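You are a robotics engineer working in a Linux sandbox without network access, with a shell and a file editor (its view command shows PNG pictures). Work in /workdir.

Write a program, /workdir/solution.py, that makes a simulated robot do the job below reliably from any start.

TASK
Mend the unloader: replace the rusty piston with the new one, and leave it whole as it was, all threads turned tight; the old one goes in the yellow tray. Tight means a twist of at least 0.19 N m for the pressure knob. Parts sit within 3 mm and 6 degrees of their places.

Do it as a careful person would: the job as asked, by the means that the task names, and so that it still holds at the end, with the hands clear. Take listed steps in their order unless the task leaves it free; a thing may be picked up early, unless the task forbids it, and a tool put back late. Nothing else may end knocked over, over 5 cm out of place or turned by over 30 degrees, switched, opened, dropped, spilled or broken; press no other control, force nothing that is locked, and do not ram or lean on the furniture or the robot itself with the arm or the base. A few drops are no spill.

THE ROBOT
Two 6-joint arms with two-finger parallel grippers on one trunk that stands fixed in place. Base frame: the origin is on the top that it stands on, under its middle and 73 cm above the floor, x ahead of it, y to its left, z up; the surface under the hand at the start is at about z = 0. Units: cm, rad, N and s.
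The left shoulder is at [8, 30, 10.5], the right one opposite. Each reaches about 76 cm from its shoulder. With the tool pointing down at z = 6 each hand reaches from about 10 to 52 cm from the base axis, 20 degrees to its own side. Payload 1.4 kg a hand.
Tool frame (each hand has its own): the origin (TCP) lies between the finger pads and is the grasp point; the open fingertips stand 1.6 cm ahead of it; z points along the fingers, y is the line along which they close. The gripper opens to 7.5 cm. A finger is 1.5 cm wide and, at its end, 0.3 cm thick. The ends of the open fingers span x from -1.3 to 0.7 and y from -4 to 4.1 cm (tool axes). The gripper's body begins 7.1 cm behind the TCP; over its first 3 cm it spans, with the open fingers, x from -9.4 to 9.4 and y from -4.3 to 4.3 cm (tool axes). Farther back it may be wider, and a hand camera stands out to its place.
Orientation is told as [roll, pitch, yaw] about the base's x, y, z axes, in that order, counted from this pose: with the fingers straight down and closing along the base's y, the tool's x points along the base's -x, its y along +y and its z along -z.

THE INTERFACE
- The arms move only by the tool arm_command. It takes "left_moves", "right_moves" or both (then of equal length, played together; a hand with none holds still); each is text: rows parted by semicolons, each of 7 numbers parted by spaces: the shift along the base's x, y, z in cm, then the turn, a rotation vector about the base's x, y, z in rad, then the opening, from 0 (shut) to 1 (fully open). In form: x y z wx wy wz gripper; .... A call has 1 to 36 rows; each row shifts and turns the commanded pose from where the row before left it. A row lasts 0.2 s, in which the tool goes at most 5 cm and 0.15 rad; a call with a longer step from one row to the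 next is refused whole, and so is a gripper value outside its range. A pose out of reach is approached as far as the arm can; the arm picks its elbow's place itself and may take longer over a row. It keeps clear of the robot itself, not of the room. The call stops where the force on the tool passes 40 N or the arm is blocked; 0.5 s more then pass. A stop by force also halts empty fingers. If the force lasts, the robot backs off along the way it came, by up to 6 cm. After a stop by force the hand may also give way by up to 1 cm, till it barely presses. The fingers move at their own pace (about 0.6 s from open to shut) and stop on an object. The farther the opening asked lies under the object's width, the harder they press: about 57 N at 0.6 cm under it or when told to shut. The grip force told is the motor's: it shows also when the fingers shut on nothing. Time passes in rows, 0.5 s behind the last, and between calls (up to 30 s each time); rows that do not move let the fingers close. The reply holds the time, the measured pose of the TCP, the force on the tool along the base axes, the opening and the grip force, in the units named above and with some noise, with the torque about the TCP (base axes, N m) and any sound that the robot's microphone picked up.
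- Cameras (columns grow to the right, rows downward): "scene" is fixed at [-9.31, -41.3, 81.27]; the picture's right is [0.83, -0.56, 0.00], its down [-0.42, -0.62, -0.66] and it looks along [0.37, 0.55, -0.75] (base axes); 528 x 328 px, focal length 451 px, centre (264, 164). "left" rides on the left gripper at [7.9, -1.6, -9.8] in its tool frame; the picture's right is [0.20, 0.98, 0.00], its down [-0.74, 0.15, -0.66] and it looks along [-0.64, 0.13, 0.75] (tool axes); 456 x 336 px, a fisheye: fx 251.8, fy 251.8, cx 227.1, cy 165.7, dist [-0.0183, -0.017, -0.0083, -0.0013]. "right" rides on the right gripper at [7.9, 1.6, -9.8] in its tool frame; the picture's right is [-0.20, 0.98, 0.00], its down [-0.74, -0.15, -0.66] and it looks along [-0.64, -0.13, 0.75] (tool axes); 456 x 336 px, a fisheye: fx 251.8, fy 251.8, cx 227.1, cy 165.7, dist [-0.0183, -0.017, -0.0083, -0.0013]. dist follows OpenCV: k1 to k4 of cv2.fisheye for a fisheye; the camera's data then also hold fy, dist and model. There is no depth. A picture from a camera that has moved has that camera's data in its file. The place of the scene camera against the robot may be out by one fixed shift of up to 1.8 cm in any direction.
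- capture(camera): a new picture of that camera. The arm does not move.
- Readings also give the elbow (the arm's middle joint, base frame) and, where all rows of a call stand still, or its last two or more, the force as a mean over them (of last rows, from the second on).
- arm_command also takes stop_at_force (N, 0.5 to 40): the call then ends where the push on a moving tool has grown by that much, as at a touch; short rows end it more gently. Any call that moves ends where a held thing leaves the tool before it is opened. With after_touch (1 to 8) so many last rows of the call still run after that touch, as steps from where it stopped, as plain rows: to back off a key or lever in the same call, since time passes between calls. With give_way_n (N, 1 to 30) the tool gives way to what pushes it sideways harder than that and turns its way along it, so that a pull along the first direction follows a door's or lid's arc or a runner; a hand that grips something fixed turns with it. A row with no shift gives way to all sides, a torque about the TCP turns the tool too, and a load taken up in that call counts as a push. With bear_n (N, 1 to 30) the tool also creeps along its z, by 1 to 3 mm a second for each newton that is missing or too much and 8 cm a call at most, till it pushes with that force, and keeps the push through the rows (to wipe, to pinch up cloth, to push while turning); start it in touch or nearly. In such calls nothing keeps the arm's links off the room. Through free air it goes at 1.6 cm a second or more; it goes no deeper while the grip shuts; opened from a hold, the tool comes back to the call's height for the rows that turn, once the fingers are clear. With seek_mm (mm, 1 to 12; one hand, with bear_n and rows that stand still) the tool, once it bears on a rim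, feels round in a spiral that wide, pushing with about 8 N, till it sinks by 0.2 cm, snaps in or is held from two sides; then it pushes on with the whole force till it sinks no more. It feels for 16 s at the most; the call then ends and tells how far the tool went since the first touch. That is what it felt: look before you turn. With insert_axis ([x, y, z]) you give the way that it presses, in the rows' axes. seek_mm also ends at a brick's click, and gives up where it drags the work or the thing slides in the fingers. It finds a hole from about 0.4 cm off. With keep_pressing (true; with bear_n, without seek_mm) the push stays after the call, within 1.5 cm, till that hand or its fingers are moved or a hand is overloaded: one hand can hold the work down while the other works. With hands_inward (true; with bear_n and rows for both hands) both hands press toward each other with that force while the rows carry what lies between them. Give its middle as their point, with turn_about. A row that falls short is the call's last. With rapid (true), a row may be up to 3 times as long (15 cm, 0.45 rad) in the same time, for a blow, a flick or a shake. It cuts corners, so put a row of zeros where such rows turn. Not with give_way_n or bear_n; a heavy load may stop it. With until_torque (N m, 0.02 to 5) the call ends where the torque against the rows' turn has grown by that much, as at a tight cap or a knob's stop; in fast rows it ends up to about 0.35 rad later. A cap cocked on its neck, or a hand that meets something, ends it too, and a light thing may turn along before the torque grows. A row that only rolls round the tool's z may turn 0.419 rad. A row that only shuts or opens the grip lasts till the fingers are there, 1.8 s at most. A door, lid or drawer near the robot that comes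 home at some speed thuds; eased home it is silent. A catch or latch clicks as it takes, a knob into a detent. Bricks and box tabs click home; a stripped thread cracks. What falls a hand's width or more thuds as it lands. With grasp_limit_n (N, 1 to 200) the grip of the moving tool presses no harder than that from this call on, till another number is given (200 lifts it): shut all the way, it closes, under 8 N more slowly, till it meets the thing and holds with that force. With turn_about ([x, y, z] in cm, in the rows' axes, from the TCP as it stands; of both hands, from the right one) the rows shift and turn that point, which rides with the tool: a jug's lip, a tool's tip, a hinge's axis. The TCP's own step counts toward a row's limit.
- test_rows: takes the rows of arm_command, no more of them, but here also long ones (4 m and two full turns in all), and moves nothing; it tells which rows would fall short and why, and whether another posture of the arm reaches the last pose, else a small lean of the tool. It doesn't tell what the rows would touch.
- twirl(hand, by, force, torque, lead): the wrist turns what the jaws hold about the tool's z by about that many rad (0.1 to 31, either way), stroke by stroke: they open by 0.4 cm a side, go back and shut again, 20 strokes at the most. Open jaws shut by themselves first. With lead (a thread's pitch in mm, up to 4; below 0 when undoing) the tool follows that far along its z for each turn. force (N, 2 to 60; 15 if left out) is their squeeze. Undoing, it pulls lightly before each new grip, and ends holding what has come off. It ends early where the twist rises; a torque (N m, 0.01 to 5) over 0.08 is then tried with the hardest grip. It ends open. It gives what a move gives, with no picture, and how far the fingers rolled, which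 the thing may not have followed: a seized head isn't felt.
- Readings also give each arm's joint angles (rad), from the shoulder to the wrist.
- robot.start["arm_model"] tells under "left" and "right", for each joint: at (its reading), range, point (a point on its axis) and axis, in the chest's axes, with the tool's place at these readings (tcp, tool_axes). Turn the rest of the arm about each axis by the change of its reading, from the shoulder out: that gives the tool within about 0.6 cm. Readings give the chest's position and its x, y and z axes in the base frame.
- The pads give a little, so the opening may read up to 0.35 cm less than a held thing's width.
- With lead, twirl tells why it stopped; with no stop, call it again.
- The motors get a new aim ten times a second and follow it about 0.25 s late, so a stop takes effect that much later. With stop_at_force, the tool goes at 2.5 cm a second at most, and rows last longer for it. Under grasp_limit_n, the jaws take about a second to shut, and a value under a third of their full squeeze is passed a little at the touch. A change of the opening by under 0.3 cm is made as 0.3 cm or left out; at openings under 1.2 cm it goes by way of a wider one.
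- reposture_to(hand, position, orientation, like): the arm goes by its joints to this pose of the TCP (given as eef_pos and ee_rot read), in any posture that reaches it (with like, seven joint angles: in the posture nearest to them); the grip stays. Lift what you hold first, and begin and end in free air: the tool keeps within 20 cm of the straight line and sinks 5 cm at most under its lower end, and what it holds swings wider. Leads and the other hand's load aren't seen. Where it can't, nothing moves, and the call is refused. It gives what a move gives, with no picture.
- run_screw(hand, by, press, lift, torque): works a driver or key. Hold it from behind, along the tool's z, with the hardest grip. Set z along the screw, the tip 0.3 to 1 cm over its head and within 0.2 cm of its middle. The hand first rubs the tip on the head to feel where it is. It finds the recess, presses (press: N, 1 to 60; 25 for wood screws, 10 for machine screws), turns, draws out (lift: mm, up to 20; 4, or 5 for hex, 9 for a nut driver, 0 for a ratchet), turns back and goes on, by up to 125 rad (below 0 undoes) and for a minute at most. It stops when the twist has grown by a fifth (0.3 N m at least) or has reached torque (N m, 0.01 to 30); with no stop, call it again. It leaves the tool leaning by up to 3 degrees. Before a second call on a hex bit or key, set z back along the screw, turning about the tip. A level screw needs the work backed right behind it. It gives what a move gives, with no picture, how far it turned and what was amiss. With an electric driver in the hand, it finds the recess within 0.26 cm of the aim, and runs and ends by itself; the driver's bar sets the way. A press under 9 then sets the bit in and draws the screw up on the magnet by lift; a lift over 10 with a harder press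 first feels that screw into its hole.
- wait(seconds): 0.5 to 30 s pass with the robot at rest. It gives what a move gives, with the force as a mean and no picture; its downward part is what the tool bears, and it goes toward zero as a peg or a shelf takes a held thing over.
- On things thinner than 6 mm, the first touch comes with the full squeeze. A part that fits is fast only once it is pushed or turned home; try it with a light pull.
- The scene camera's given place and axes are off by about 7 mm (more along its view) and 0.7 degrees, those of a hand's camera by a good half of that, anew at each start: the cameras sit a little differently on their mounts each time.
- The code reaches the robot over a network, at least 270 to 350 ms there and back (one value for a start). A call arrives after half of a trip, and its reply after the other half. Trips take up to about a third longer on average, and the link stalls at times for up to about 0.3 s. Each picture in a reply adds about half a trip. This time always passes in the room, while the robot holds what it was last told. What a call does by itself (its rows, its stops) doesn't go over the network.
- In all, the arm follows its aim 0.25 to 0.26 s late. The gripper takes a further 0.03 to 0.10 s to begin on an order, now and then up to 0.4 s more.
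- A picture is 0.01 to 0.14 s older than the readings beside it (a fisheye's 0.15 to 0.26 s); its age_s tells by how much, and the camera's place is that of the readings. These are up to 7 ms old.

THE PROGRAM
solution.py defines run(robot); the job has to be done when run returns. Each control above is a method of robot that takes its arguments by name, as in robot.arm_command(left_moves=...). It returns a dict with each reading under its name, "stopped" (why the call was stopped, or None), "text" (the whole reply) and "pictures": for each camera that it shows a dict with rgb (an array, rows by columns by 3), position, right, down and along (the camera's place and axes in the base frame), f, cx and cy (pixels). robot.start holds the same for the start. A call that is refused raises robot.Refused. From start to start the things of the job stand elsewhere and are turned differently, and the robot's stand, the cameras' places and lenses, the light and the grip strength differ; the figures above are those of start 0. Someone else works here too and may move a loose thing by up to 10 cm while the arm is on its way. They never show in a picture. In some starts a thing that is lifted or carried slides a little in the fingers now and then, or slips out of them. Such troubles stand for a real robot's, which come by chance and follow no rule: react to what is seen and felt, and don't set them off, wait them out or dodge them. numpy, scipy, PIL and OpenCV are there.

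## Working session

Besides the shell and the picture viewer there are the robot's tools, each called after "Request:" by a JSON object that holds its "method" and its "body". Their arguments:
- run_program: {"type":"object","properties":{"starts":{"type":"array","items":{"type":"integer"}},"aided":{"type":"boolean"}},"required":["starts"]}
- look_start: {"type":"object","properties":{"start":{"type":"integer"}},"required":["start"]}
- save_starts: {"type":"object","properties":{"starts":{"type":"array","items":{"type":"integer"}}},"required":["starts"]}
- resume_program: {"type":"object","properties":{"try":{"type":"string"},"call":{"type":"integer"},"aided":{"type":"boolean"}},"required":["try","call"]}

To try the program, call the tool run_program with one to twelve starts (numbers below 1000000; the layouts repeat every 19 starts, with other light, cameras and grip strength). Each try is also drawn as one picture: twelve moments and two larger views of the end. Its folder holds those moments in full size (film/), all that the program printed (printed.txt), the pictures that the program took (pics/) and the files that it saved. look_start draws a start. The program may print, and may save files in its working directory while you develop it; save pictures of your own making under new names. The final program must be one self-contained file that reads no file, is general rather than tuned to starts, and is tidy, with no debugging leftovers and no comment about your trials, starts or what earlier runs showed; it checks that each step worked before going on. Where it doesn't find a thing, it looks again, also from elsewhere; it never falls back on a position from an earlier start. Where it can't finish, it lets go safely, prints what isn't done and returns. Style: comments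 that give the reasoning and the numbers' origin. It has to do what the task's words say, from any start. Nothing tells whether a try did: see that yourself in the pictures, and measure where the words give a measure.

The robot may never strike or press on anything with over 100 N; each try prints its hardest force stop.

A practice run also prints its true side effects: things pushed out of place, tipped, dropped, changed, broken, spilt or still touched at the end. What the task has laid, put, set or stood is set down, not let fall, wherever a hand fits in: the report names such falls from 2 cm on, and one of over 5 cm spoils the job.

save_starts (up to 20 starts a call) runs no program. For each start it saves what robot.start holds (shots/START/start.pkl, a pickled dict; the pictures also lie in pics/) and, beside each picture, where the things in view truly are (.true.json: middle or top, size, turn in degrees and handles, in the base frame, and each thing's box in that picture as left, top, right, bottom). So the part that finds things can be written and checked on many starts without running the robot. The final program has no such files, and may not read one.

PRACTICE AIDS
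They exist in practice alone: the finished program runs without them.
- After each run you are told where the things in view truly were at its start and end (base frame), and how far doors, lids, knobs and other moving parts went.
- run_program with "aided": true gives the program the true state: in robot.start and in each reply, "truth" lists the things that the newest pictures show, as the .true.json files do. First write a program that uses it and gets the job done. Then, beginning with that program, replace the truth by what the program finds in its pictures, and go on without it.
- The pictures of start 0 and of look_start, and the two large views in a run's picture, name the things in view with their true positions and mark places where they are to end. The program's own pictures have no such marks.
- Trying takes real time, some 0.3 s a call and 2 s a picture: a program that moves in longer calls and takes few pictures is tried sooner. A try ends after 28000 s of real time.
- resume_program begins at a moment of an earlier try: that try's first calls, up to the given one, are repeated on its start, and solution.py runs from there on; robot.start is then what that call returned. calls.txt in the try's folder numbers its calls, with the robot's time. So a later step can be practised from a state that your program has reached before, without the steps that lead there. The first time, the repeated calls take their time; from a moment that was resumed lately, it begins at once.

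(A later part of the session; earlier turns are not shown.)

```bash
cd /workdir && cat src/60_job.py
```

```text
# ------------------------------------------------------------------------------ the job

TIGHT = 0.5  # N m read at the wrist: the 0.19 asked for, plus the joint's friction, plus margin


class Job:
    def __init__(self, robot):
        self.robot = robot
        left, right = self.arms = Arm(robot, "left"), Arm(robot, "right")
        left.other, right.other = right, left
        self.knob, self.spring, self.guide, self.old, self.new = self.parts = make_parts()
        self.bench = None
        self.main = None  # the arm that does all work in the valve
        self.beneath = {self.guide: self.new, self.spring: self.guide, self.knob: self.spring}
        self.steps = ([(part, "bench") for part in (self.knob, self.spring, self.guide)] + [(self.old, "tray")]
                      + [(part, "valve") for part in (self.new, self.guide, self.spring, self.knob)])

    @property
    def out(self):
        return next((arm for arm in self.arms if arm.out), None)

    def nearest(self, place):
        """Both arms, the one nearer to a place first."""
        return sorted(self.arms, key=lambda arm: apart(arm.base, place))

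    def mend(self):
        self.survey()
        while self.steps:
            self.bring(*self.steps[0])
            self.steps.pop(0)

    def bring(self, part, goal):
        """Get a part to the bench, the tray or the valve, or just to the side. What is held
        awkwardly, or by the wrong hand, is set down on the way and taken anew."""
        beneath = self.beneath.get(part) if goal == "valve" else None
        for _ in range(20):
            if goal == "bench" == part.place:
                return
            arms = self.nearest(self.bench.tray.centre) if goal == "tray" else [self.main, self.main.other]
            if goal == "tray" and self.in_tray(part) and not plan_grasp(self.bench, arms, part, part.solid, True):
                return  # it has fallen in by itself, where the fingers hardly fit
            try:
                if part.place == "valve":
                    self.take_from_valve(part)
                elif part.place == "bench":
                    grasp = plan_grasp(self.bench, arms, part, part.solid)
                    if grasp is None and goal != "side":
                        self.make_room(part)
                    if grasp is None or not self.take_from_bench(grasp, part):
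                        continue
                if goal == "tray" and self.scrap(self.out, part):
                    return
                if goal == "valve" and self.insert(self.out, part, beneath):
                    return
                if part.place == "hand":
                    self.park(self.out, part, arms)
                if goal == "side":
                    return
                if beneath and beneath.solid is None and not self.restore(beneath):
                    beneath = None  # it is there, and only does not show from over the valve
            except Blocked as trouble:
                print(f"Planning anew: {trouble}.")
            except Lost as loss:
                how, where = loss.args
                print(f"The {part.name} {how}.")
                self.recover(part, at(where, 0.0))
        raise Failed(f"the {part.name} does not get to the {goal}")

    def restore(self, part):
        """Seek a part that no longer shows in the valve, and fit it again. True if it had come out."""
        self.recover(part, self.bench.valve.foot)
        gone = part.place == "bench"
        self.bring(part, "valve")
        return gone

    def withdraw(self):
        """Set down whatever a hand still holds, and get the hands clear."""
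        arm, troubles = self.out, (Failed, Lost, self.robot.Refused)
        if arm is None:
            return
        if arm.load is not None:
            part = next(part for part in self.parts if part.place == "hand")
            with suppress(*troubles):
                if apart(arm.pose().point, self.bench.valve.foot) > 1.0:
                    self.park(arm, part, [arm])
            with suppress(*troubles):
                if arm.load is not None:
                    self.press_down(arm, arm.pose(), -0.8)
                    self.let_go(arm, part, "bench")
        with suppress(*troubles):
            self.rest(arm)

    # --- getting about

    def rest(self, arm):
        """Fold an arm up in front of its own shoulder, out of the other one's way."""
        pose = Pose(at(arm.base + [15.0, 3.0 * np.sign(arm.base[1]), 0.0], 16.0), 0.0)
        if arm.out:
            self.travel(arm, pose)
            arm.out = False
        else:
            self.straight(arm, pose, 3.5)

    def travel(self, arm, goal):
        if arm.other.out:
            self.rest(arm.other)
        arm.out = True
        arm.trim *= 0.5  # most of it was friction, which the next move changes
        poses = route(self.bench, arm, goal)
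        if poses is None or not arm.follow(poses):
            arm.barred.append(goal)
            raise Blocked(f"the {arm.side} hand has no clear way to {np.round(goal.point, 1)}")

    def gets_to(self, arm, goal):
        """Travel to a pose that the job can do without. True if the hand is there."""
        with suppress(Blocked):
            if route(self.bench, arm, goal) is not None and arm.permits(goal):
                self.travel(arm, goal)
                return True
        return False

    def straight(self, arm, goal, step=1.0):
        """A slow move along a line that the caller knows to be free."""
        poses = arm.path(arm.pose(), goal, step)
        if poses is None:
            raise Blocked(f"the {arm.side} hand cannot reach {np.round(goal.point, 1)}")
        arm.follow(poses)

    def rise(self, arm, height):
        """Straight up, till the lowest point of hand and load is at a height."""
        goal = raised(arm, arm.pose(), height)
        if goal.point[2] > arm.pose().point[2]:
            self.straight(arm, goal)

    def valve_spin(self, arm, part, point):
        """The best spin for lifting a part out of the valve or lowering it in."""
        poses = [Pose(point, spin) for spin in SPINS]
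        if (n := best_pose(self.bench, arm, poses, part, part.opening, part.clear - part.seat + 0.6)) is None:
            raise Failed("the valve is out of reach")
        return poses[n].spin

    # --- looking

    def coloured(self, view):
        if self.bench is not None:
            return self.bench.colour(view)
        places = grid(np.arange(10.0, 36.0), span(20.0, 1.0))
        balance(view, places[view.sees(places)])
        return view

    def look(self, arm):
        return self.coloured(arm.look())

    def scene(self):
        return self.coloured(View(self.robot.capture(camera="scene")["pictures"]["scene"]))

    def survey(self):
        """Find the valve, calibrate both arms on it, and find the leaflet, the tray and the new piston."""
        scenes = [self.scene()]
        for arm in self.arms:
            arm.grip = FULL_OPENING
            self.rest(arm)
        scenes.insert(0, self.scene())
        for valve in filter(None, (find_valve(view, self.knob) for view in chain(scenes, self.glances()))):
            self.start_from(valve)
            first, second = self.nearest(valve.foot)
            looks = self.calibrate(first)
            if first.calibrated:
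                break
            self.rest(first)
            first.uncalibrate()
            self.bench = None
        else:
            raise Failed("the valve is nowhere to be seen")
        valve = first.rebase(valve)
        self.start_from(valve)
        views = [arm.placed(view, arm.tool(read)) for arm, view, read in looks + self.calibrate(second)]
        self.main = next(arm for arm in self.nearest(valve.foot) if arm.calibrated)
        scenes = [view for view in scenes if anchor_on_knob(view, valve)]
        self.bench.leaflet = find_leaflet(views + scenes, self.bench) or self.bench.leaflet
        self.locate_tray(views + scenes, valve.foot)
        sightings = [find_part(view, self.new, self.bench, at(view.eye, 0.0), 35.0, fallen=False) for view in views]
        if not self.locate(self.new, valve.foot, max(sightings, key=lambda sighting: sighting[0])):
            raise Failed("the new piston is nowhere to be seen")

    def start_from(self, valve):
        """Take a valve, with its parts in it and its knob on, as the middle of the bench."""
        self.bench = Bench(valve, self.parts)
        for part in (self.spring, self.guide, self.old):
            part.solid = part.placed(at(valve.foot, part.seat))
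        self.knob.solid = self.knob.placed(at(valve.foot, KNOB_SEAT))

    def glances(self):
        """Pictures of the bench's middle from each hand, taken high over all that stands there."""
        for (x, y, spin), arm in product(((18.0, 14.0, 0.0), (20.0, 8.0, 0.8), (22.0, 12.0, -0.6)), self.arms):
            side = np.sign(arm.base[1])
            self.straight(arm, Pose(np.array([x, side * y, 16.0]), side * spin), 3.5)
            view = self.look(arm)
            self.rest(arm)
            yield view

    def calibrate(self, arm):
        """Look at the valve from all round and fit the arm's model to what it shows.

        Gives the looks: the arm, each picture, and the tool's pose as it was read.
        """
        valve, solids, looks = self.bench.valve, self.bench.solids(), []
        # The first look is from well clear, as the valve's place may be 3 cm off until then.
        for swing, back, height in ((0.0, 9.0, 16.0), (0.8, 7.0, 13.8), (1.6, 2.5, 13.8), (0.0, 1.0, 13.8),
                                    (-1.6, 2.5, 13.8), (-0.8, 7.0, 13.8)):
            yaw = arm.bearing(valve.foot) + swing
            point = at(valve.foot - back * heading(yaw), height)
            pose = arm.leaned(Pose(point, yaw - arm.bearing(point)), 0.5 if looks else 0.8)
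            if pose is None or self.bench.clearance(arm.skin(pose)) < 1.2 or not self.gets_to(arm, pose):
                continue
            view = self.look(arm)
            looks.append((arm, view, arm.read))
            # In the mean of the pictures the fingers stay sharp and all else blurs.
            mean = copy(view)
            mean.rgb = np.mean([view.rgb for _, view, _ in looks], 0)
            arm.mount = measure_mount(self.coloured(mean), arm.told_mount) or arm.mount
            if anchor_on_knob(arm.placed(view, arm.tool()), valve) and swing_onto_plate(view, valve, solids):
                information = sight_valve(view, valve, solids, (1.0, 0.1), with_disc=True)
                if information is not None:
                    arm.note_sighting(view, information)
                    arm.calibrate(valve)
            if not (arm.sightings or arm.other.sightings):
                break  # it is not there, so the closer looks would be blind moves
        return looks

    def look_at_valve(self, arm):
        """Look, and take the arm's last bit of error here out by the valve's plate."""
        view = self.look(arm)
        solids = self.bench.solids() + ([] if arm.load is None else [arm.held()])
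        eye, axes = view.eye, view.axes
        if sight_valve(view, self.bench.valve, solids, (0.2, 0.003)) is not None:
            top = at(self.bench.valve.foot, 7.0)
            arm.shift = arm.shift + top - (eye + axes @ view.axes.T @ (top - view.eye))
        return arm.placed(view, arm.tool())

    def measure_load(self, arm, part, view):
        if part is not self.old:  # nothing has to fit with that one, and its rust blurs its edges
            arm.hold(part, find_load(view, part, arm.held(), arm.tool()[1]).in_axes(*arm.tool()))

    def sweep(self, near):
        """Pictures of the bench, first round a place; in the end each spot has been seen from two sides."""
        places = self.bench.places(2.0)
        worth = np.exp(-apart(places, near) / 10.0)
        options = list(viewpoints(self.bench, [arm for arm in self.arms if arm.load] or self.arms, places))
        for _ in range(min(len(options), 20)):
            gains = [worth @ shown * (1.0 if arm.out else 0.5) for arm, _, shown in options]
            arm, pose, shown = options.pop(np.argmax(gains))
            if arm.load is None:
                arm.grip = FULL_OPENING
            if self.gets_to(arm, pose):
                worth[shown] *= 0.1
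                yield self.look(arm)

    def locate_tray(self, views, near):
        more = self.sweep(near)
        while (tray := find_tray(views, self.bench)) is None:
            views = views + [next(more, None)]
            if views[-1] is None:
                raise Failed("the yellow tray is nowhere to be seen")
        self.bench.tray = tray

    def locate(self, part, near, best=(0.0, None)):
        """Sweep the bench till a part shows plainly; else its best likeness has to do. False if there is none."""
        views = self.sweep(near)
        while best[0] < PLAIN * part.sure and (view := next(views, None)):
            best = max(best, find_part(view, part, self.bench, at(view.eye, 0.0), 28.0), key=lambda found: found[0])
        part.solid = best[1]
        return part.solid is not None

    def recover(self, part, near):
        """Find a part that has slipped out of the fingers or is not where it was."""
        arm, foot = self.out, self.bench.valve.foot
        part.place, part.solid = "bench", None
        arm.set_grip(max(part.opening, arm.opening))
        self.rise(arm, TRANSIT)
        over_valve = arm is self.main and apart(near, foot) < 3.0
        seated = part.placed(at(foot, part.seat))
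        if over_valve:
            self.travel(arm, Pose(at(foot, part.clear + part.height + FINGERTIP + 0.5), arm.pose().spin))
            score, solid = find_in_valve(self.look_at_valve(arm), part, self.bench)
            if score > IN_VALVE:
                part.place = "valve"
                part.solid = solid if solid.foot[2] > part.seat + 0.3 and part is not self.old else seated
                return
        if not self.locate(part, near):
            if not over_valve:
                raise Failed(f"the {part.name} is lost")
            part.place, part.solid = "valve", seated  # the fingers will tell

    def notice_changes(self, view, arm, part, place):
        """Someone may have moved the tray or another part to where the hand is about to go down."""
        self.bench.tray = find_tray([view], self.bench) or self.bench.tray
        for other in self.parts:
            if other.place == "bench" and other is not part and apart(other.solid.middle, place) < 17.0:
                score, solid = find_part(view, other, self.bench, at(place, 0.0), 6.0, fallen=False,
                                         solids=[arm.held()] if arm.load else [])
                if score > PLAIN * other.sure and apart(solid.middle, other.solid.middle) > 2.0:
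                    other.solid = solid

    def resight(self, view, part, radius):
        """Note where a part on the bench is now. True if that is about where it was thought to be."""
        known = part.solid
        doubt = 2.0 if known.tilt < 0.1 else 3.5  # a lying piston may have been taken head for tail
        score, solid = find_part(view, part, self.bench, at(known.middle, 0.0), doubt, likely=known.axis)
        if score < PLAIN * part.sure and radius > doubt:
            score, farther = find_part(view, part, self.bench, at(known.middle, 0.0), radius, likely=known.axis)
            solid = farther if score > PLAIN * part.sure else solid
            if solid is None:
                raise Lost("is not where it was", known.middle)
        part.solid = solid or known
        return apart(part.solid.middle, known.middle) < 1.2 and part.solid.axis @ known.axis > 0.95

    # --- taking

    def grasp(self, arm, part):
        """Shut the fingers on a part. The grip has to read its width; on a fallen part, any width."""
        opening = arm.grip
        if not arm.set_grip(0.0, part.width) and (part.solid.tilt < 0.1 or arm.opening < 0.8):
            arm.set_grip(opening)
            raise Lost("is not between the fingers", part.solid.middle)
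        load = part.solid.in_axes(*arm.tool())
        # The fingers centre the part between them and square its side or its ends to their pads.
        axis = load.axis * ([1, 0, 1] if abs(load.axis[1]) < 0.75 else Y)
        arm.hold(part, part.about(load.middle * [1, 0, 1], unit(axis)))
        part.place, part.solid = "hand", None

    def take_from_valve(self, part):
        """Lift a part till it hangs free over the valve."""
        arm, point = self.main, part.solid.foot + part.hold * UP
        pose = Pose(point, -1.7 if part is self.knob else self.valve_spin(arm, part, point))
        arm.grip = part.opening
        self.travel(arm, raised(arm, pose, part.solid.foot[2] + part.height + 1.0))
        self.look_at_valve(arm)
        if part is self.knob:
            self.unscrew(arm)
        else:
            self.straight(arm, pose)
            arm.settle(pose, 0.1)
            self.look_at_valve(arm)
            arm.settle(pose, 0.1)
            self.grasp(arm, part)
        self.straight(arm, Pose(at(self.bench.valve.foot, part.clear + 0.8), arm.pose().spin), 0.5)
        self.measure_load(arm, part, self.look_at_valve(arm))

    def aim(self, grasp, part):
        """Look, and give the grasp's pose as it then is; None if it has to be planned anew."""
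        view = self.look(grasp.arm)
        if not self.resight(view, part, 12.0):
            return None
        self.notice_changes(view, grasp.arm, part, part.solid.middle)
        pose = grasp_pose(grasp, part, part.solid)
        return pose if pose and merit(self.bench, grasp.arm, pose, part, grasp.opening) is not None else None

    def take_from_bench(self, grasp, part):
        """Lift a part, with a look at each stage of the way down. False if the grasp has to be planned anew."""
        arm, pose = grasp.arm, grasp_pose(grasp, part, part.solid)
        # With its camera's side low the hand looks along the bench, which tells no distances.
        sighted = grasp.pitch <= 0
        arm.grip = grasp.opening
        self.travel(arm, raised(arm, pose if sighted else Pose(pose.point, pose.spin), TRANSIT + 0.5))
        if not (pose := self.aim(grasp, part)):
            return False
        self.travel(arm, raised(arm, pose, part.solid.middle[2] + part.solid.extent(UP) + 1.0))
        if sighted and not (pose := self.aim(grasp, part)):
            return False
        # Round a fallen part the fingertips come close to the bench, so the last bit goes by touch.
        short = 0.6 if part.solid.tilt > 0.1 or grasp.pitch else 0.0
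        self.straight(arm, lifted(pose, short))
        arm.settle(lifted(pose, short), 0.15)
        if sighted and not self.resight(self.look(arm), part, 2.0):
            return False
        pose = grasp_pose(grasp, part, part.solid) or pose
        arm.settle(lifted(pose, short), 0.12)
        if short:
            self.press_down(arm, lifted(pose, short), pose.point[2] + 0.1)
        self.grasp(arm, part)
        self.rise(arm, 2.5)
        self.measure_load(arm, part, self.look(arm))
        return True

    def make_room(self, part):
        """Move the nearest other part away from one that no hand can get at."""
        others = [other for other in self.parts if other.place == "bench" and other is not part
                  and apart(other.solid.middle, part.solid.middle) < 7.0 and not self.in_tray(other)]
        if not others:
            raise Failed(f"no hand can get at the {part.name}")
        self.bring(min(others, key=lambda other: apart(other.solid.middle, part.solid.middle)), "side")

    # --- setting down

    def press_down(self, arm, pose, lowest, steer_above=-np.inf):
        """Go down from a pose in steps till something holds the tip up; gives the pose asked last.

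        The arm is a spring of about 3.5 N a cm, so a step or two too many press with 2 N.
        """
        height = arm.pose().point[2]
        while height > lowest:
            pose = lifted(pose, -0.4)
            arm.follow([pose])
            height, before = arm.pose().point[2], height
            if before - height < 0.14 and height - pose.point[2] > 0.45:
                break
            if height > steer_above:
                arm.trim += 0.6 * arm.error(pose) * [1, 1, 0, 1, 1, 1]
        return pose

    def relax(self, arm):
        """Take the strain off the arm, so that it does not spring when the fingers open."""
        pose = arm.pose()
        arm.trim *= 0.5
        arm.follow([lifted(pose, -0.1)])

    def let_go(self, arm, part, place):
        self.relax(arm)
        part.place, part.solid = place, arm.held()
        arm.empty()
        arm.set_grip(np.clip(arm.opening + SPARE, part.opening, FULL_OPENING))

    def set_down(self, arm, part, choose_pose):
        """Carry the load to where a function says, and set it down if that place still is good
        in a close picture. False if the function knows no place."""
        for _ in range(4):
            pose = choose_pose()
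            if pose is None:
                break
            self.travel(arm, raised(arm, pose, TRANSIT))
            view, floor = self.look(arm), self.bench.floor(pose.point)[2]
            self.measure_load(arm, part, view)
            if floor > 0 and find_tray([view], self.bench) is None:
                self.locate_tray([view], pose.point)
                continue
            self.notice_changes(view, arm, part, pose.point)
            if self.bench.floor(pose.point)[2] != floor or merit(self.bench, arm, pose, part, part.opening) is None:
                continue
            # A leaning hand looks down along its load, so that a slide hardly shows.
            above = lifted(pose, 0.8 + abs(arm.pitch))
            self.straight(arm, above)
            self.press_down(arm, above, floor - 0.8)
            solid = landed(arm, part, pose._replace(point=at(arm.pose().point, floor)))
            self.let_go(arm, part, "bench")
            part.solid = solid
            self.rise(arm, TRANSIT + 0.5)
            self.resight(self.look(arm), part, 2.0)
            return True
        return False

    def park(self, arm, part, arms):
        if not self.set_down(arm, part, lambda: parking_pose(self.bench, arm, part, arms)):
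            raise Failed(f"there is no free spot for the {part.name}")

    def scrap(self, arm, part):
        """True if the part has been set down in the tray and is seen there."""
        return self.set_down(arm, part, lambda: tray_pose(self.bench, arm, part)) and self.in_tray(part)

    def in_tray(self, part):
        return part.place == "bench" and self.bench.to_tray(part.solid.middle) < -0.8

    # --- fitting

    def wiggle(self, arm, pose, radius):
        """Circle round a pose that presses lightly. True if the part sank."""
        height = arm.pose().point[2]
        ring = radius * heading(np.linspace(0, 2.25 * np.pi, 10))
        arm.follow([pose._replace(point=pose.point + offset) for offset in ring] + [pose])
        return arm.pose().point[2] < height - 0.2

    def lower_in(self, arm, part, pose):
        """Lower a part that hangs over the valve. True if it came down to its seat."""
        for _ in range(4):
            pose = self.press_down(arm, pose, part.seat - 0.8, steer_above=part.entry - 0.2)
            near_seat = arm.pose().point[2] < part.seat + 0.22
            # Friction swallows some 1.5 mm of each circle.
            if not any(self.wiggle(arm, pose, radius) for radius in ((0.3,) if near_seat else (0.3, 0.45, 0.6))):
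                break
        return abs(arm.pose().point[2] - part.seat) < 0.3

    def holds_squarely(self, arm, part):
        """In any other grasp the fingers would meet the valve before the part is seated."""
        return arm is self.main and -arm.load.axis[2] > np.cos(0.15) and arm.tip[2] > part.hold - 0.5

    def insert(self, arm, part, beneath):
        """Fit a part into the valve, over the one beneath. True if it sits, by touch and in the picture."""
        if not self.holds_squarely(arm, part):
            return False
        foot = self.bench.valve.foot
        spin = 1.7 if part is self.knob else self.valve_spin(arm, part, at(foot, part.seat))
        # It comes in so high that it clears the valve even if it has slid on the way.
        self.travel(arm, Pose(at(foot, part.clear + 0.7 + arm.slide), spin))
        self.measure_load(arm, part, self.look_at_valve(arm))
        # The fits take in 2 mm of error. Should the aim itself be off, the later tries go that far aside.
        for place in foot + 0.2 * np.array([0 * X, 0 * X, X, -X, Y, -Y]):
            hover = Pose(at(place, part.clear + 0.7), spin)
            self.straight(arm, hover, 0.5)
            for _ in range(2):
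                view = self.look_at_valve(arm)
                self.measure_load(arm, part, view)
                if not self.holds_squarely(arm, part):
                    return False
                missing = beneath and find_in_valve(view, beneath, self.bench, [arm.held()])[0] < IN_VALVE
                arm.settle(arm.leaned(hover, 0.5), 0.08)
            if missing:
                beneath.solid = None
                return False
            pose = Pose(at(place, part.entry + 0.7), spin)
            if part.clear > part.entry + 1.0:
                self.straight(arm, pose, 0.4)
            else:
                pose = hover
            if self.lower_in(arm, part, pose):
                break
        else:
            self.straight(arm, hover, 0.5)
            return False
        if part is self.knob:
            home = self.screw_on(arm)
        else:
            self.let_go(arm, part, "valve")
            home, part.solid = True, part.placed(at(foot, part.seat))
        self.rise(arm, part.solid.foot[2] + part.height + 1.0)
        score, solid = find_in_valve(self.look_at_valve(arm), part, self.bench)
        if score > IN_VALVE and solid.foot[2] > part.solid.foot[2] + 0.35:
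            home, part.solid = False, solid
        return home

    # --- the knob

    def stroke_range(self, arm):
        """The least and the most spin that the wrist allows round the knob."""
        point = at(self.bench.valve.foot, KNOB_SEAT + self.knob.hold + 1.0)
        spins = [spin for spin in span(2.2, 0.05) if arm.leaned(Pose(point, spin), 0.04) is not None]
        if not spins:
            raise Failed("the knob is out of reach")
        return spins[0] + 0.1, spins[-1] - 0.1

    def grip_knob(self, arm, spin):
        """Swing the open hand round the knob and take hold of it."""
        pose = Pose(self.knob.solid.foot + self.knob.hold * UP, spin)
        arm.follow(arm.path(arm.pose(), pose, step=1.0, angle=0.3), rapid=True)
        arm.settle(pose, 0.15, tries=2)
        self.grasp(arm, self.knob)

    def free_knob(self, arm, height):
        """Let go of the knob, whose foot now is at this height."""
        self.knob.place, self.knob.solid = "valve", self.knob.placed(at(self.bench.valve.foot, height))
        arm.empty()
        arm.set_grip(FULL_OPENING)

    def unscrew(self, arm):
        """Undo the knob stroke by stroke, till it comes up with the hand."""
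        low, high = self.stroke_range(arm)
        for _ in range(14):
            height = self.knob.solid.foot[2]
            self.grip_knob(arm, low)
            start = arm.pose()
            rise = np.clip(self.knob.seat - height, 0, (high - low) / (2 * np.pi) * THREAD_PITCH)
            end = Pose(start.point + rise * UP, high)
            arm.follow(arm.path(start, end, angle=0.25), rapid=True)
            before = arm.pose().point[2]
            # A pull of about 3 N lifts it once it has left the thread.
            arm.follow(arm.path(end, lifted(end, 0.9), step=0.45))
            if arm.pose().point[2] > before + 0.4:
                return
            self.free_knob(arm, height + rise)
        raise Failed("the knob does not come off")

    def screw_on(self, arm):
        """Turn the held knob till it is tight, and let go. True if that took the whole thread."""
        low, high = self.stroke_range(arm)
        turned = 0.0
        for stroke in range(12):
            if stroke:
                self.grip_knob(arm, high)
            start = arm.pose()
            # It is pressed down lightly, so that the thread takes.
            pose, firm = lifted(start, -0.5), 0
            while pose.spin > low and firm < 2:
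                # The wrist twists by 9 N m a rad, and the knob stiffens over its last 0.17 rad.
                # So near the thread's end the steps are shorter than that, and shorter still in it.
                free = THREAD_TURN - 1.0 - turned - (start.spin - pose.spin)
                step = 0.025 if arm.twist > 0.17 else max(free, 0.13)
                end = pose._replace(spin=max(pose.spin - step, low))
                arm.follow([pose] + arm.path(pose, end, angle=0.25), rapid=True)
                pose, firm = end, firm + 1 if arm.twist > TIGHT else 0
            turned += start.spin - arm.pose().spin
            if firm == 2:
                print(f"The knob holds {arm.twist:.2f} N m after {turned / (2 * np.pi):.2f} turns.")
                self.relax(arm)
            self.free_knob(arm, max(self.knob.seat - turned / (2 * np.pi) * THREAD_PITCH, KNOB_SEAT))
            if firm == 2:
                return turned > THREAD_TURN - np.pi
        return False


def run(robot):
    job = Job(robot)
    try:
        job.mend()
        print("Done: the new piston is in the valve and the rusty one in the tray.")
    except (Failed, robot.Refused) as trouble:
        left = ", ".join(f"{part.name} to the {goal}" for part, goal in job.steps)
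        print(f"Stopped: {trouble}. Not done: {left}.")
    job.withdraw()
```

```bash
cd /workdir && cat src/10_basics.py src/20_view.py
```

```text
"""Replace the rusty piston of the unloader valve and put the valve together again.

From the bottom up the valve is: body, piston, guide, spring, knob (see its leaflet).
Only the knob has a thread; the other parts lie loose under it.

The joint readings are degrees off and the parts fit within 2 mm, so each arm is
first calibrated on the valve with its own camera. After that every grasp and every
fit is aimed by a close picture, ended by touch and checked before the next step.

Lengths are in cm and angles in rad, in the base frame unless a comment says otherwise.
Sizes of things were measured in calibrated close pictures and by the grip's opening.
"""
from collections import namedtuple
from contextlib import suppress
from copy import copy
from dataclasses import dataclass
from itertools import chain, islice, product

import cv2
import numpy as np
from scipy.optimize import least_squares
from scipy.spatial.transform import Rotation


class Failed(Exception):
    """The job cannot go on."""


class Blocked(Failed):
    """A hand does not get where it should."""


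class Lost(Exception):
    """A part has left the fingers, or is not where it was thought to be. Tells how, and where that was."""


# ---------------------------------------------------------------------------- geometry

X, Y, UP = np.eye(3)
TOOL_DOWN = np.diag([-1.0, 1.0, -1.0])  # the tool's axes at roll = pitch = yaw = 0


def turn(vector):
    """The matrix of a rotation vector."""
    return cv2.Rodrigues(np.asarray(vector, float))[0]


def turn_of(matrix):
    """The rotation vector of a matrix."""
    return cv2.Rodrigues(matrix)[0].ravel()


def length(vectors):
    return np.linalg.norm(vectors, axis=-1)


def unit(vectors):
    return vectors / (length(vectors)[..., None] + 1e-12)


def at(place, z):
    """The point over or under a place at height z."""
    return np.array([place[0], place[1], z], float)


def apart(a, b):
    """The level distance between places."""
    return length(np.asarray(a)[..., :2] - np.asarray(b)[..., :2])


def wrapped(angle, period=2 * np.pi):
    return (angle + period / 2) % period - period / 2


def heading(angle):
    return np.stack([np.cos(angle), np.sin(angle), np.zeros_like(angle)], -1)


def direction(vector):
    return np.arctan2(vector[1], vector[0])


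def grid(xs, ys, zs=(0.0,)):
    return np.stack(np.meshgrid(xs, ys, zs, indexing="ij"), -1).reshape(-1, 3).astype(float)


def span(half, step):
    """Evenly spaced values from -half to half."""
    return np.linspace(-half, half, 2 * round(half / step) + 1)


@dataclass
class Solid:
    """A stack of cylinders, each (radius, from, to) along an axis that starts at the foot."""

    sections: tuple
    foot: np.ndarray
    axis: np.ndarray

    @property
    def middle(self):
        return self.foot + max(high for _, _, high in self.sections) / 2 * self.axis

    @property
    def tilt(self):
        return np.arccos(np.clip(self.axis[2], -1, 1))

    def in_axes(self, position, axes):
        return Solid(self.sections, (self.foot - position) @ axes, self.axis @ axes)

    def from_axes(self, position, axes):
        return Solid(self.sections, position + axes @ self.foot, axes @ self.axis)

    def extent(self, direction):
        """How far it reaches from its middle along a direction."""
        cosine = self.axis @ direction
        return (self.foot - self.middle) @ direction + max(
            end * cosine + radius * np.sqrt(max(1 - cosine ** 2, 0)) for radius, *ends in self.sections for end in ends)

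    def _split(self, vectors):
        along = vectors @ self.axis
        return along, vectors - along[..., None] * self.axis

    def distance(self, points):
        """How far each point lies outside (below 0: inside)."""
        along, across = self._split(points - self.foot)
        gaps = []
        for radius, low, high in self.sections:
            out = np.stack([length(across) - radius, np.maximum(low - along, along - high)], -1)
            gaps.append(length(np.maximum(out, 0)) + np.minimum(out.max(-1), 0))
        return np.min(gaps, 0)

    def crosses(self, eye, points, margin=0.0, beyond=False):
        """Which sight lines meet the solid before their point (with beyond: anywhere)."""
        eye_along, eye_across = self._split(eye - self.foot)
        along, across = self._split(points - eye)
        along = np.where(abs(along) < 1e-9, 1e-9, along)
        nearest = -(across @ eye_across) / (length(across) ** 2 + 1e-12)
        met = np.zeros(along.shape, bool)
        for radius, low, high in self.sections:
            a, b = (low - margin - eye_along) / along, (high + margin - eye_along) / along
            first = np.maximum(np.minimum(a, b), 0)
            last = np.minimum(np.maximum(a, b), np.inf if beyond else 1)
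            gap = length(eye_across + np.clip(nearest, first, last)[..., None] * across)
            met |= (first < last) & (gap < radius + margin)
        return met

    def skin(self):
        """Points on the rims, enough to keep the solid clear of other things."""
        side = unit(np.cross(self.axis, X if abs(self.axis[0]) < 0.7 else Y))
        ring = heading(np.arange(12) * np.pi / 6) @ [side, np.cross(self.axis, side), self.axis]
        return np.vstack([self.foot + end * self.axis + radius * ring
                          for radius, *ends in self.sections for end in ends])


# -------------------------------------------------------------------------- the things

# Picture layers. A thing is higher in its layer than what lies round it. STEEL is the
# brightness with either sign, since polished steel mirrors whatever is near.
BRIGHT, DARK, RED, BLUE, YELLOW, GREEN, STEEL = range(7)


SPARE = 1.3  # what the open fingers leave on each side of a part


@dataclass(eq=False)
class Part:
    name: str
    sections: tuple  # cylinders (radius, from, to), counted from the foot
    layer: int  # the layer that its outline shows in
    marks: tuple  # circles on it, (radius, height, layer): the layer is higher above or within
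    tint: float  # its blue layer over its bright one
    sure: float  # the contrast from which an outline counts as the part
    tilts: tuple  # the angles from upright at which it can lie after a fall
    width: float  # what the grip reads on it
    hold: float  # height of the TCP over the foot in a grasp from above
    pinch: float  # how far from the foot a leaning hand takes it
    seat: float  # height of the foot when it sits in the valve
    entry: float  # height of the foot where the tightest fit begins
    clear: float  # height of the foot from which it is free to move sideways
    band: tuple = None  # a green ring round it: radius, from, to
    reversible: bool = False  # both ends are alike
    place: str = "valve"  # or "bench" (which takes in the tray), or "hand"
    solid: Solid = None  # where it is, if known and not in a hand

    @property
    def height(self):
        return max(high for _, _, high in self.sections)

    @property
    def opening(self):
        return 2 * (max(radius for radius, _, _ in self.sections) + SPARE)

    def placed(self, foot, axis=UP):
        return Solid(self.sections, np.asarray(foot, float), np.asarray(axis, float))

    def about(self, middle, axis):
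        return self.placed(middle - self.height / 2 * axis, axis)


PISTON = ((0.89, 0.0, 1.15), (0.57, 1.15, 4.3))
DISC_RADIUS, DISC_HEIGHT = 1.107, 5.95  # the red disc on the knob, over the knob's foot
NECK_TOP = 5.6
KNOB_SEAT = 4.4  # the knob's foot when it is screwed home
THREAD_TRAVEL, THREAD_PITCH = 0.6, 0.15
THREAD_TURN = 2 * np.pi * THREAD_TRAVEL / THREAD_PITCH  # four turns


def make_parts():
    """Knob, spring, guide, rusty piston and new piston.

    The fingertips stand 1.6 cm ahead of the TCP. The holds keep them 0.25 cm over the
    valve's neck (piston, guide), over the guide (spring) and 0.9 cm over the foot (knob).
    """
    piston = dict(sections=PISTON, tilts=(1.66,), width=1.1, hold=4.45, pinch=3.1,
                  seat=3.0, entry=NECK_TOP, clear=NECK_TOP)
    # The new piston mirrors the bench. What shows of it is its dark green O-ring and
    # the light on its chamfers.
    glints = ((0.89, 0.25, GREEN), (0.89, 0.36, DARK), (0.89, 0.82, BRIGHT), (0.89, 1.14, BRIGHT),
              (0.63, 1.15, DARK), (0.58, 4.17, BRIGHT), (0.48, 4.3, DARK))
    return (
        Part("knob", ((2.24, 0.0, 5.7), (1.8, 5.7, DISC_HEIGHT)), DARK, ((DISC_RADIUS, DISC_HEIGHT, RED),),
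             tint=0.0, sure=0.55, tilts=(np.pi / 2, np.pi), width=4.4, hold=2.5, pinch=3.8,
             seat=KNOB_SEAT + THREAD_TRAVEL, entry=NECK_TOP, clear=9.7),
        Part("spring", ((1.21, 0.0, 2.95), (1.27, 0.17, 2.83)), BLUE, ((0.92, 2.95, DARK),),
             tint=0.7, sure=0.45, tilts=(np.pi / 2,), width=2.55, hold=2.3, pinch=1.9,
             seat=6.5, entry=6.9, clear=7.4, reversible=True),
        Part("guide", ((0.95, 0.0, 0.7), (1.475, 0.7, 1.57), (0.85, 1.57, 1.95)), BRIGHT,
             ((0.61, 0.0, DARK), (1.475, 1.48, BRIGHT), (0.61, 1.95, DARK)),
             tint=-0.1, sure=0.5, tilts=(0.93, np.pi / 2, np.pi), width=2.88, hold=2.65, pinch=1.2,
             seat=4.8, entry=7.4, clear=7.4),
        Part("rusty piston", layer=DARK, marks=(), tint=-0.7, sure=0.5, **piston),
        Part("new piston", layer=STEEL, marks=glints, tint=0.0, sure=0.25, band=(0.89, 0.36, 0.72),
             place="bench", **piston),
    )


PLATE_HALF, PLATE_TOP = (3.215, 5.617), 0.3
WASHER_AT, WASHER_RADIUS = (2.2, 4.5, 0.515), 0.576
TRAY_HALF, TRAY_FLOOR, TRAY_RIM = (5.0, 6.5), 0.4, 2.2


@dataclass
class Valve:
    """The valve's body, bolted to the bench. Its ports lie along its own y."""

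    foot: np.ndarray
    yaw: float

    @property
    def axes(self):
        return turn(self.yaw * UP)

    def solids(self):
        ports = Solid(((1.35, -4.8, 4.8),), at(self.foot, 2.0), self.axes[:, 1])
        return [ports, Solid(((2.75, 0.6, 3.7), (2.1, 3.7, 4.4), (1.7, 4.4, NECK_TOP)), self.foot, UP)]


# ---------------------------------------------------------------------------- the hand

FULL_OPENING = 7.5
FINGERTIP = 1.6
# A finger's outline as its own camera sees it, in tool axes, with y counted from its pad:
# down the outer front edge, round the tip and back along the pad's rear edge.
FINGER_OUTLINE = np.array([
    [0.79, 2.14, -4.9], [0.8, 1.35, -3.0], [0.77, 0.66, -1.29], [0.74, 0.46, 0.0],
    [0.7, 0.21, 1.52], [0.56, -0.01, 1.59], [-0.43, -0.03, 1.54], [-1.76, -0.03, 0.0],
    [-3.05, 0.05, -1.5], [-4.37, 0.14, -3.0]])
HEEL_X, HEEL_Z = -9.4, -4.6  # where that rear edge ends, as the other hand's camera shows


def finger_section(z):
    """The rear edge (tool x) and the thickness of a finger, a wedge that flares to its heel, at tool z."""
    rear = np.interp(z, (HEEL_Z, -3.9, -3.0, FINGERTIP), (HEEL_X, -6.5, -4.4, -0.45))
    return rear, np.interp(z, FINGER_OUTLINE[:5, 2], FINGER_OUTLINE[:5, 1])


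def inside_hand(points, opening, margin):
    """Which points, in tool axes, lie within the fingers or the gripper's body."""
    x, y, z = np.moveaxis(points, -1, 0)
    rear, thickness = finger_section(z)
    out = abs(y) - opening / 2
    finger = ((z < FINGERTIP + margin) & (rear - margin < x) & (x < 0.8 + margin)
              & (-margin < out) & (out < thickness + margin))
    return finger | ((z < -5.0) & (x < 1.5) & (abs(y) < 7.0))


def hand_points(opening):
    """Points on the hand's skin in tool axes; the body's box is that of the robot's data."""
    points = []
    for z in (*np.linspace(FINGERTIP, HEEL_Z, 9), -5.8):
        rear, thickness = finger_section(z)
        pads = opening / 2 + np.array([0.0, thickness])
        points.append(grid(np.linspace(rear, 0.8, 2 + int(-rear)), np.r_[pads, -pads], [z]))
    points.append(grid(span(9.4, 1.2), span(4.3, 1.1), [-7.1]))
    points.append(grid([0.0, 9.4], span(4.3, 2.0), [-9.0, -11.0]))  # the camera
    points.append(grid([-9.4, 0.0], span(4.3, 2.0), np.arange(-9.0, -22.0, -2.0)))  # the wrist
    return np.vstack(points)


def downward(pitch):
    """The way down in tool axes. With a pitch over 0 the camera's side is the low one."""
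    return np.array([np.sin(pitch), 0.0, np.cos(pitch)])


def finger_depth(pitch):
    return (FINGER_OUTLINE @ downward(pitch)).max()


def least_height(pitch):
    """How high the TCP has to stay over a floor, for the sake of the fingertips, the heels and the camera."""
    corners = np.array([[HEEL_X, 0.0, HEEL_Z], [9.4, 0.0, -7.1]])
    return max(finger_depth(pitch) + 0.15, (corners @ downward(pitch)).max() + 0.5)


def landing(part, load):
    """The tool's pitch for setting a load (a Solid in tool axes) down, and the tilt that it then has.

    That is the most upright of its resting tilts that the hand can give it. None of the
    parts tips over from 0.2 rad, so that much may be left for it to rock the rest of the way.
    """
    upright, by_its_ends = np.arctan2(-load.axis[0], -load.axis[2]), abs(load.axis[1]) > 0.5
    for tilt, lacking in product((0.0, *part.tilts), (0.0, 0.1, 0.2)):
        pitch = upright - np.sign(upright) * (tilt + lacking)
        depth = load.middle @ downward(pitch) + load.extent(downward(pitch))
        if not by_its_ends and abs(pitch) < 0.9 and depth > least_height(pitch) - 0.1:
            return pitch, tilt
    return 0.0, part.tilts[0]


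# ---------------------------------------------------------------------------- pictures

# Points along edges, the direction out of the thing at each, and the layer to look in.
Outline = namedtuple("Outline", "points outward layers")
# The shift and turn that bring an outline onto its edges, the share of its points that
# found one, and the information matrix of the six numbers.
Fit = namedtuple("Fit", "shift turn share information")


def outline_of(points, outward, layer):
    return Outline(points, np.broadcast_to(outward, points.shape), np.full(len(points), layer))


def joined(outlines):
    return Outline(*map(np.concatenate, zip(*outlines)))


def kept(outline, keep):
    return Outline(*(column[keep] for column in outline))


def picture_axes(picture):
    columns = np.array([picture["right"], picture["down"], picture["along"]]).T
    return Rotation.from_matrix(columns).as_matrix()


class View:
    """A picture and the camera that took it; a hand's camera also knows its mount and grip."""

    def __init__(self, picture, mount=None, opening=None):
        self.rgb = np.asarray(picture["rgb"], np.float32)
        self.size = np.array(self.rgb.shape[1::-1])
        self.focal = np.array([picture["f"], picture.get("fy", picture["f"])])
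        self.centre = np.array([picture["cx"], picture["cy"]])
        self.dist = picture["dist"] if picture.get("model") == "fisheye" else None
        self.eye, self.axes = np.array(picture["position"], float), picture_axes(picture)
        self.mount, self.opening = mount, opening
        self.set_colours(np.median(self.rgb, (0, 1)))

    def set_colours(self, grey):
        """Make the layers, in units of the bench's grey, which takes out light and cast."""
        red, green, blue = np.moveaxis(cv2.GaussianBlur(self.rgb, (0, 0), 0.6) / (grey + 1), -1, 0)
        bright = (red + green + blue) / 3
        faint_green = 5 * cv2.GaussianBlur(green - (red + blue) / 2, (0, 0), 0.8)  # for the O-ring
        self.layers = np.array([bright, -bright, red - (green + blue) / 2, blue - (red + green) / 2,
                                (red + green) / 2 - blue, faint_green, bright], np.float32)

    def _lens(self, angle):
        return 1 + sum(k * angle ** (2 * n + 2) for n, k in enumerate(self.dist))

    def project(self, points):
        local = (points - self.eye) @ self.axes
        if self.dist is None:
            scale = 1 / np.maximum(local[..., 2], 1e-6)
        else:
            radius = length(local[..., :2]) + 1e-12
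            angle = np.minimum(np.arctan2(radius, local[..., 2]), 1.3)  # the lens ends sooner
            scale = angle * self._lens(angle) / radius
        return self.centre + self.focal * local[..., :2] * scale[..., None]

    def rays(self, pixels):
        flat = (pixels - self.centre) / self.focal
        angle = radius = length(flat)[..., None]
        if self.dist is None:
            angle = np.arctan(radius)
        else:
            for _ in range(8):
                angle = radius / self._lens(np.minimum(angle, 1.3))
        return np.concatenate([unit(flat) * np.sin(angle), np.cos(angle)], -1) @ self.axes.T

    def on_level(self, pixels, z):
        """Where the pixels' rays meet the level plane at height z."""
        rays = self.rays(pixels)
        return self.eye + rays * (z - self.eye[2]) / np.minimum(rays[..., 2:], -1e-6)

    def sample(self, layers, pixels):
        """Layer values at an array of pixels with two leading axes."""
        u, v = np.moveaxis(np.clip(pixels, 1, self.size - 2), -1, 0)
        stack = self.layers.reshape(-1, self.size[0])
        return cv2.remap(stack, np.float32(u), np.float32(v + layers * self.size[1]), cv2.INTER_CUBIC)

    def value(self, layer, points):
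        """A layer's values where a list of points shows."""
        pixels = self.project(points).reshape(-1, 2)
        padded = np.resize(pixels, (len(pixels) // 1000 + 1, 1000, 2))
        return self.sample(layer, padded).ravel()[:len(pixels)].reshape(points.shape[:-1])

    def sees(self, points, solids=(), margin=0.15):
        """Which points are in the picture and hidden by neither the hand nor the solids."""
        pixels = self.project(points)
        seen = ((pixels > 3) & (pixels < self.size - 4)).all(-1)
        if self.dist is not None:
            seen &= length(pixels - self.centre) < 0.49 * self.size[0]  # the fisheye's circle
        if self.mount is not None:
            eye, axes = self.mount
            lines = (points[seen] - self.eye) @ self.axes @ axes.T
            # The hand lies between 5 and 15 cm from its camera.
            steps = np.minimum(np.arange(5.0, 15.1, 0.4), length(lines)[:, None] - 2 * margin)
            along = eye + unit(lines)[:, None] * steps[..., None]
            seen[seen] = ~inside_hand(along, self.opening, margin).any(1)
        for solid in solids:
            seen &= ~solid.crosses(self.eye, points, margin)
        return seen

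    def edges(self, outline):
        """An outline's pixels and their outward normals in the picture."""
        pixels = self.project(outline.points)
        rays = unit(outline.points - self.eye)
        return pixels, unit(self.project(outline.points + 0.01 * np.cross(
            rays, np.cross(outline.outward, rays))) - pixels)


def squared_to_sight(points, tangents, outward, eye):
    """The direction out of an edge that is square both to the edge and to the sight line."""
    normals = unit(np.cross(tangents, points - eye))
    return normals * np.where((normals * outward).sum(-1) < 0, -1, 1)[:, None]


def circle_outline(centre, axis, radius, layer, eye, count):
    side = unit(np.cross(axis, centre - eye) + 1e-6 * X)
    spokes = heading((np.arange(count) + 0.5) * 2 * np.pi / count) @ [side, np.cross(axis, side), axis]
    points = centre + radius * spokes
    return outline_of(points, squared_to_sight(points, np.cross(axis, spokes), spokes, eye), layer)


def contrast(view, outline, pixels, normals, gap, free=None):
    """For each row of pixels, how well it parts the inside from the outside, from -1 to 1.

    Each point counts up to a step of 0.2 greys, so that a few strong edges cannot win.
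    With a mask, only free pixels count; a row may lose a third of its points unpunished.
    """
    steps = (view.sample(outline.layers, pixels - gap * normals)
             - view.sample(outline.layers, pixels + gap * normals))
    steps = np.clip(np.where(outline.layers == STEEL, abs(steps), steps) / 0.2, -1, 1)
    if free is None:
        return steps.mean(1)
    counts = cv2.remap(free, np.float32(pixels), None, cv2.INTER_NEAREST)
    return (steps * counts).sum(1) / np.maximum(counts.sum(1), 0.67 * steps.shape[1])


def contrast_in_place(view, outline, free=None):
    pixels, normals = view.edges(outline)
    return contrast(view, outline, pixels[None], normals, 1.3, free)[0]


def strongest_edges(view, layers, pixels, normals, reach):
    """Offset along its normal (pixels) and strength of the best edge near each pixel."""
    offsets = span(reach + 1, 0.5)
    line = pixels[:, None] + offsets[:, None] * normals[:, None]
    aside = normals[:, None, ::-1] * [1, -1]
    profile = np.mean([view.sample(layers[:, None], line + k * aside) for k in (-1, 0, 1)], 0)
    fall = profile[:, :-2] - profile[:, 2:]
    fall = np.where(layers[:, None] == STEEL, abs(fall), fall)
    best = 1 + np.argmax(fall[:, 1:-1] * np.exp(-0.5 * (offsets[2:-2] / reach) ** 2), 1)
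    before, peak, after = (fall[np.arange(len(best)), best + k] for k in (-1, 0, 1))
    fraction = 0.5 * (before - after) / np.minimum(before - 2 * peak + after, -1e-9)
    return offsets[best + 1] + 0.5 * np.clip(fraction, -1, 1), peak


def fit_outline(view, outline, pivot, sigma, axes=np.eye(3), reaches=(5, 3, 2, 2)):
    """Move an outline rigidly onto the picture's edges.

    sigma is the doubt in its shift along and its turn about the given axes through the pivot.
    """
    prior = np.diag(1 / np.square(sigma))
    move, information = np.zeros(6), np.zeros((6, 6))
    if len(outline.points) < 10:
        return Fit(move[:3], np.eye(3), 0.0, information)

    def moved():
        spin = turn(axes @ move[3:])
        points = (outline.points - pivot) @ spin.T + pivot + axes @ move[:3]
        return Outline(points, outline.outward @ spin.T, outline.layers)

    for reach in reaches:
        pixels, normals = view.edges(moved())
        offsets, strength = strongest_edges(view, outline.layers, pixels, normals, reach)
        targets = pixels + offsets[:, None] * normals
        # Grain alone makes falls of about 0.015 greys a pixel; from 0.07 on an edge is sure.
        trust = np.clip((strength - 0.015) / 0.055, 0, 1)
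        for _ in range(4):
            points = moved().points
            misses = [((view.project(points + nudge) - targets) * normals).sum(1)
                      for nudge in np.vstack([np.zeros(3), 1e-3 * np.eye(3)])]
            miss, slopes = misses[0], (np.array(misses[1:]) - misses[0]).T / 1e-3
            jacobian = np.hstack([slopes @ axes, np.cross(points - pivot, slopes) @ axes])
            # Neighbouring points share their errors, so each counts as good to 0.6 pixel only.
            weights = trust / (1 + (4 * miss / reach) ** 2) / 0.6 ** 2
            information = jacobian.T @ (jacobian * weights[:, None])
            move -= np.linalg.solve(information + prior, jacobian.T @ (weights * miss) + prior @ move)
    share = np.mean((abs(miss) < 0.8) & (trust > 0.1))
    return Fit(axes @ move[:3], turn(axes @ move[3:]), share, information)


def shifted_onto_edges(view, outline, shifts, gap):
    """The outline at the best of the given shifts, and that shift."""
    pixels = view.project(outline.points + shifts[:, None])
    shift = shifts[np.argmax(contrast(view, outline, pixels, view.edges(outline)[1], gap))]
    return outline._replace(points=outline.points + shift), shift


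def measure_mount(view, nominal):
    """The camera's true place and axes in the tool frame, from its view of the open fingers."""
    view.eye, view.axes = nominal
    share = (np.arange(7) + 0.5)[:, None, None] / 7
    runs = np.diff(FINGER_OUTLINE, axis=0)
    points = (FINGER_OUTLINE[:-1] + share * runs).reshape(-1, 3) + view.opening / 2 * Y
    fingers = []
    for side in (1, -1):
        corners, tangents = points * [1, side, 1], np.tile(runs, (7, 1)) * [1, side, 1]
        fingers.append(outline_of(corners, side * unit(np.cross(corners - view.eye, tangents)), DARK))
    # The mount is off by about 4 mm and 0.4 degrees, by the robot's data.
    shifts = grid(span(1.2, 0.12), span(0.9, 0.1), span(1.2, 0.12))
    outline, shift = shifted_onto_edges(view, joined(fingers), shifts, 2.5)
    fit = fit_outline(view, outline, view.eye + shift, [0.4] * 3 + [0.005] * 3, reaches=(4, 3, 2, 2))
    if fit.share < 0.6:
        return None
    return view.eye - fit.turn.T @ (shift + fit.shift), fit.turn.T @ view.axes
```

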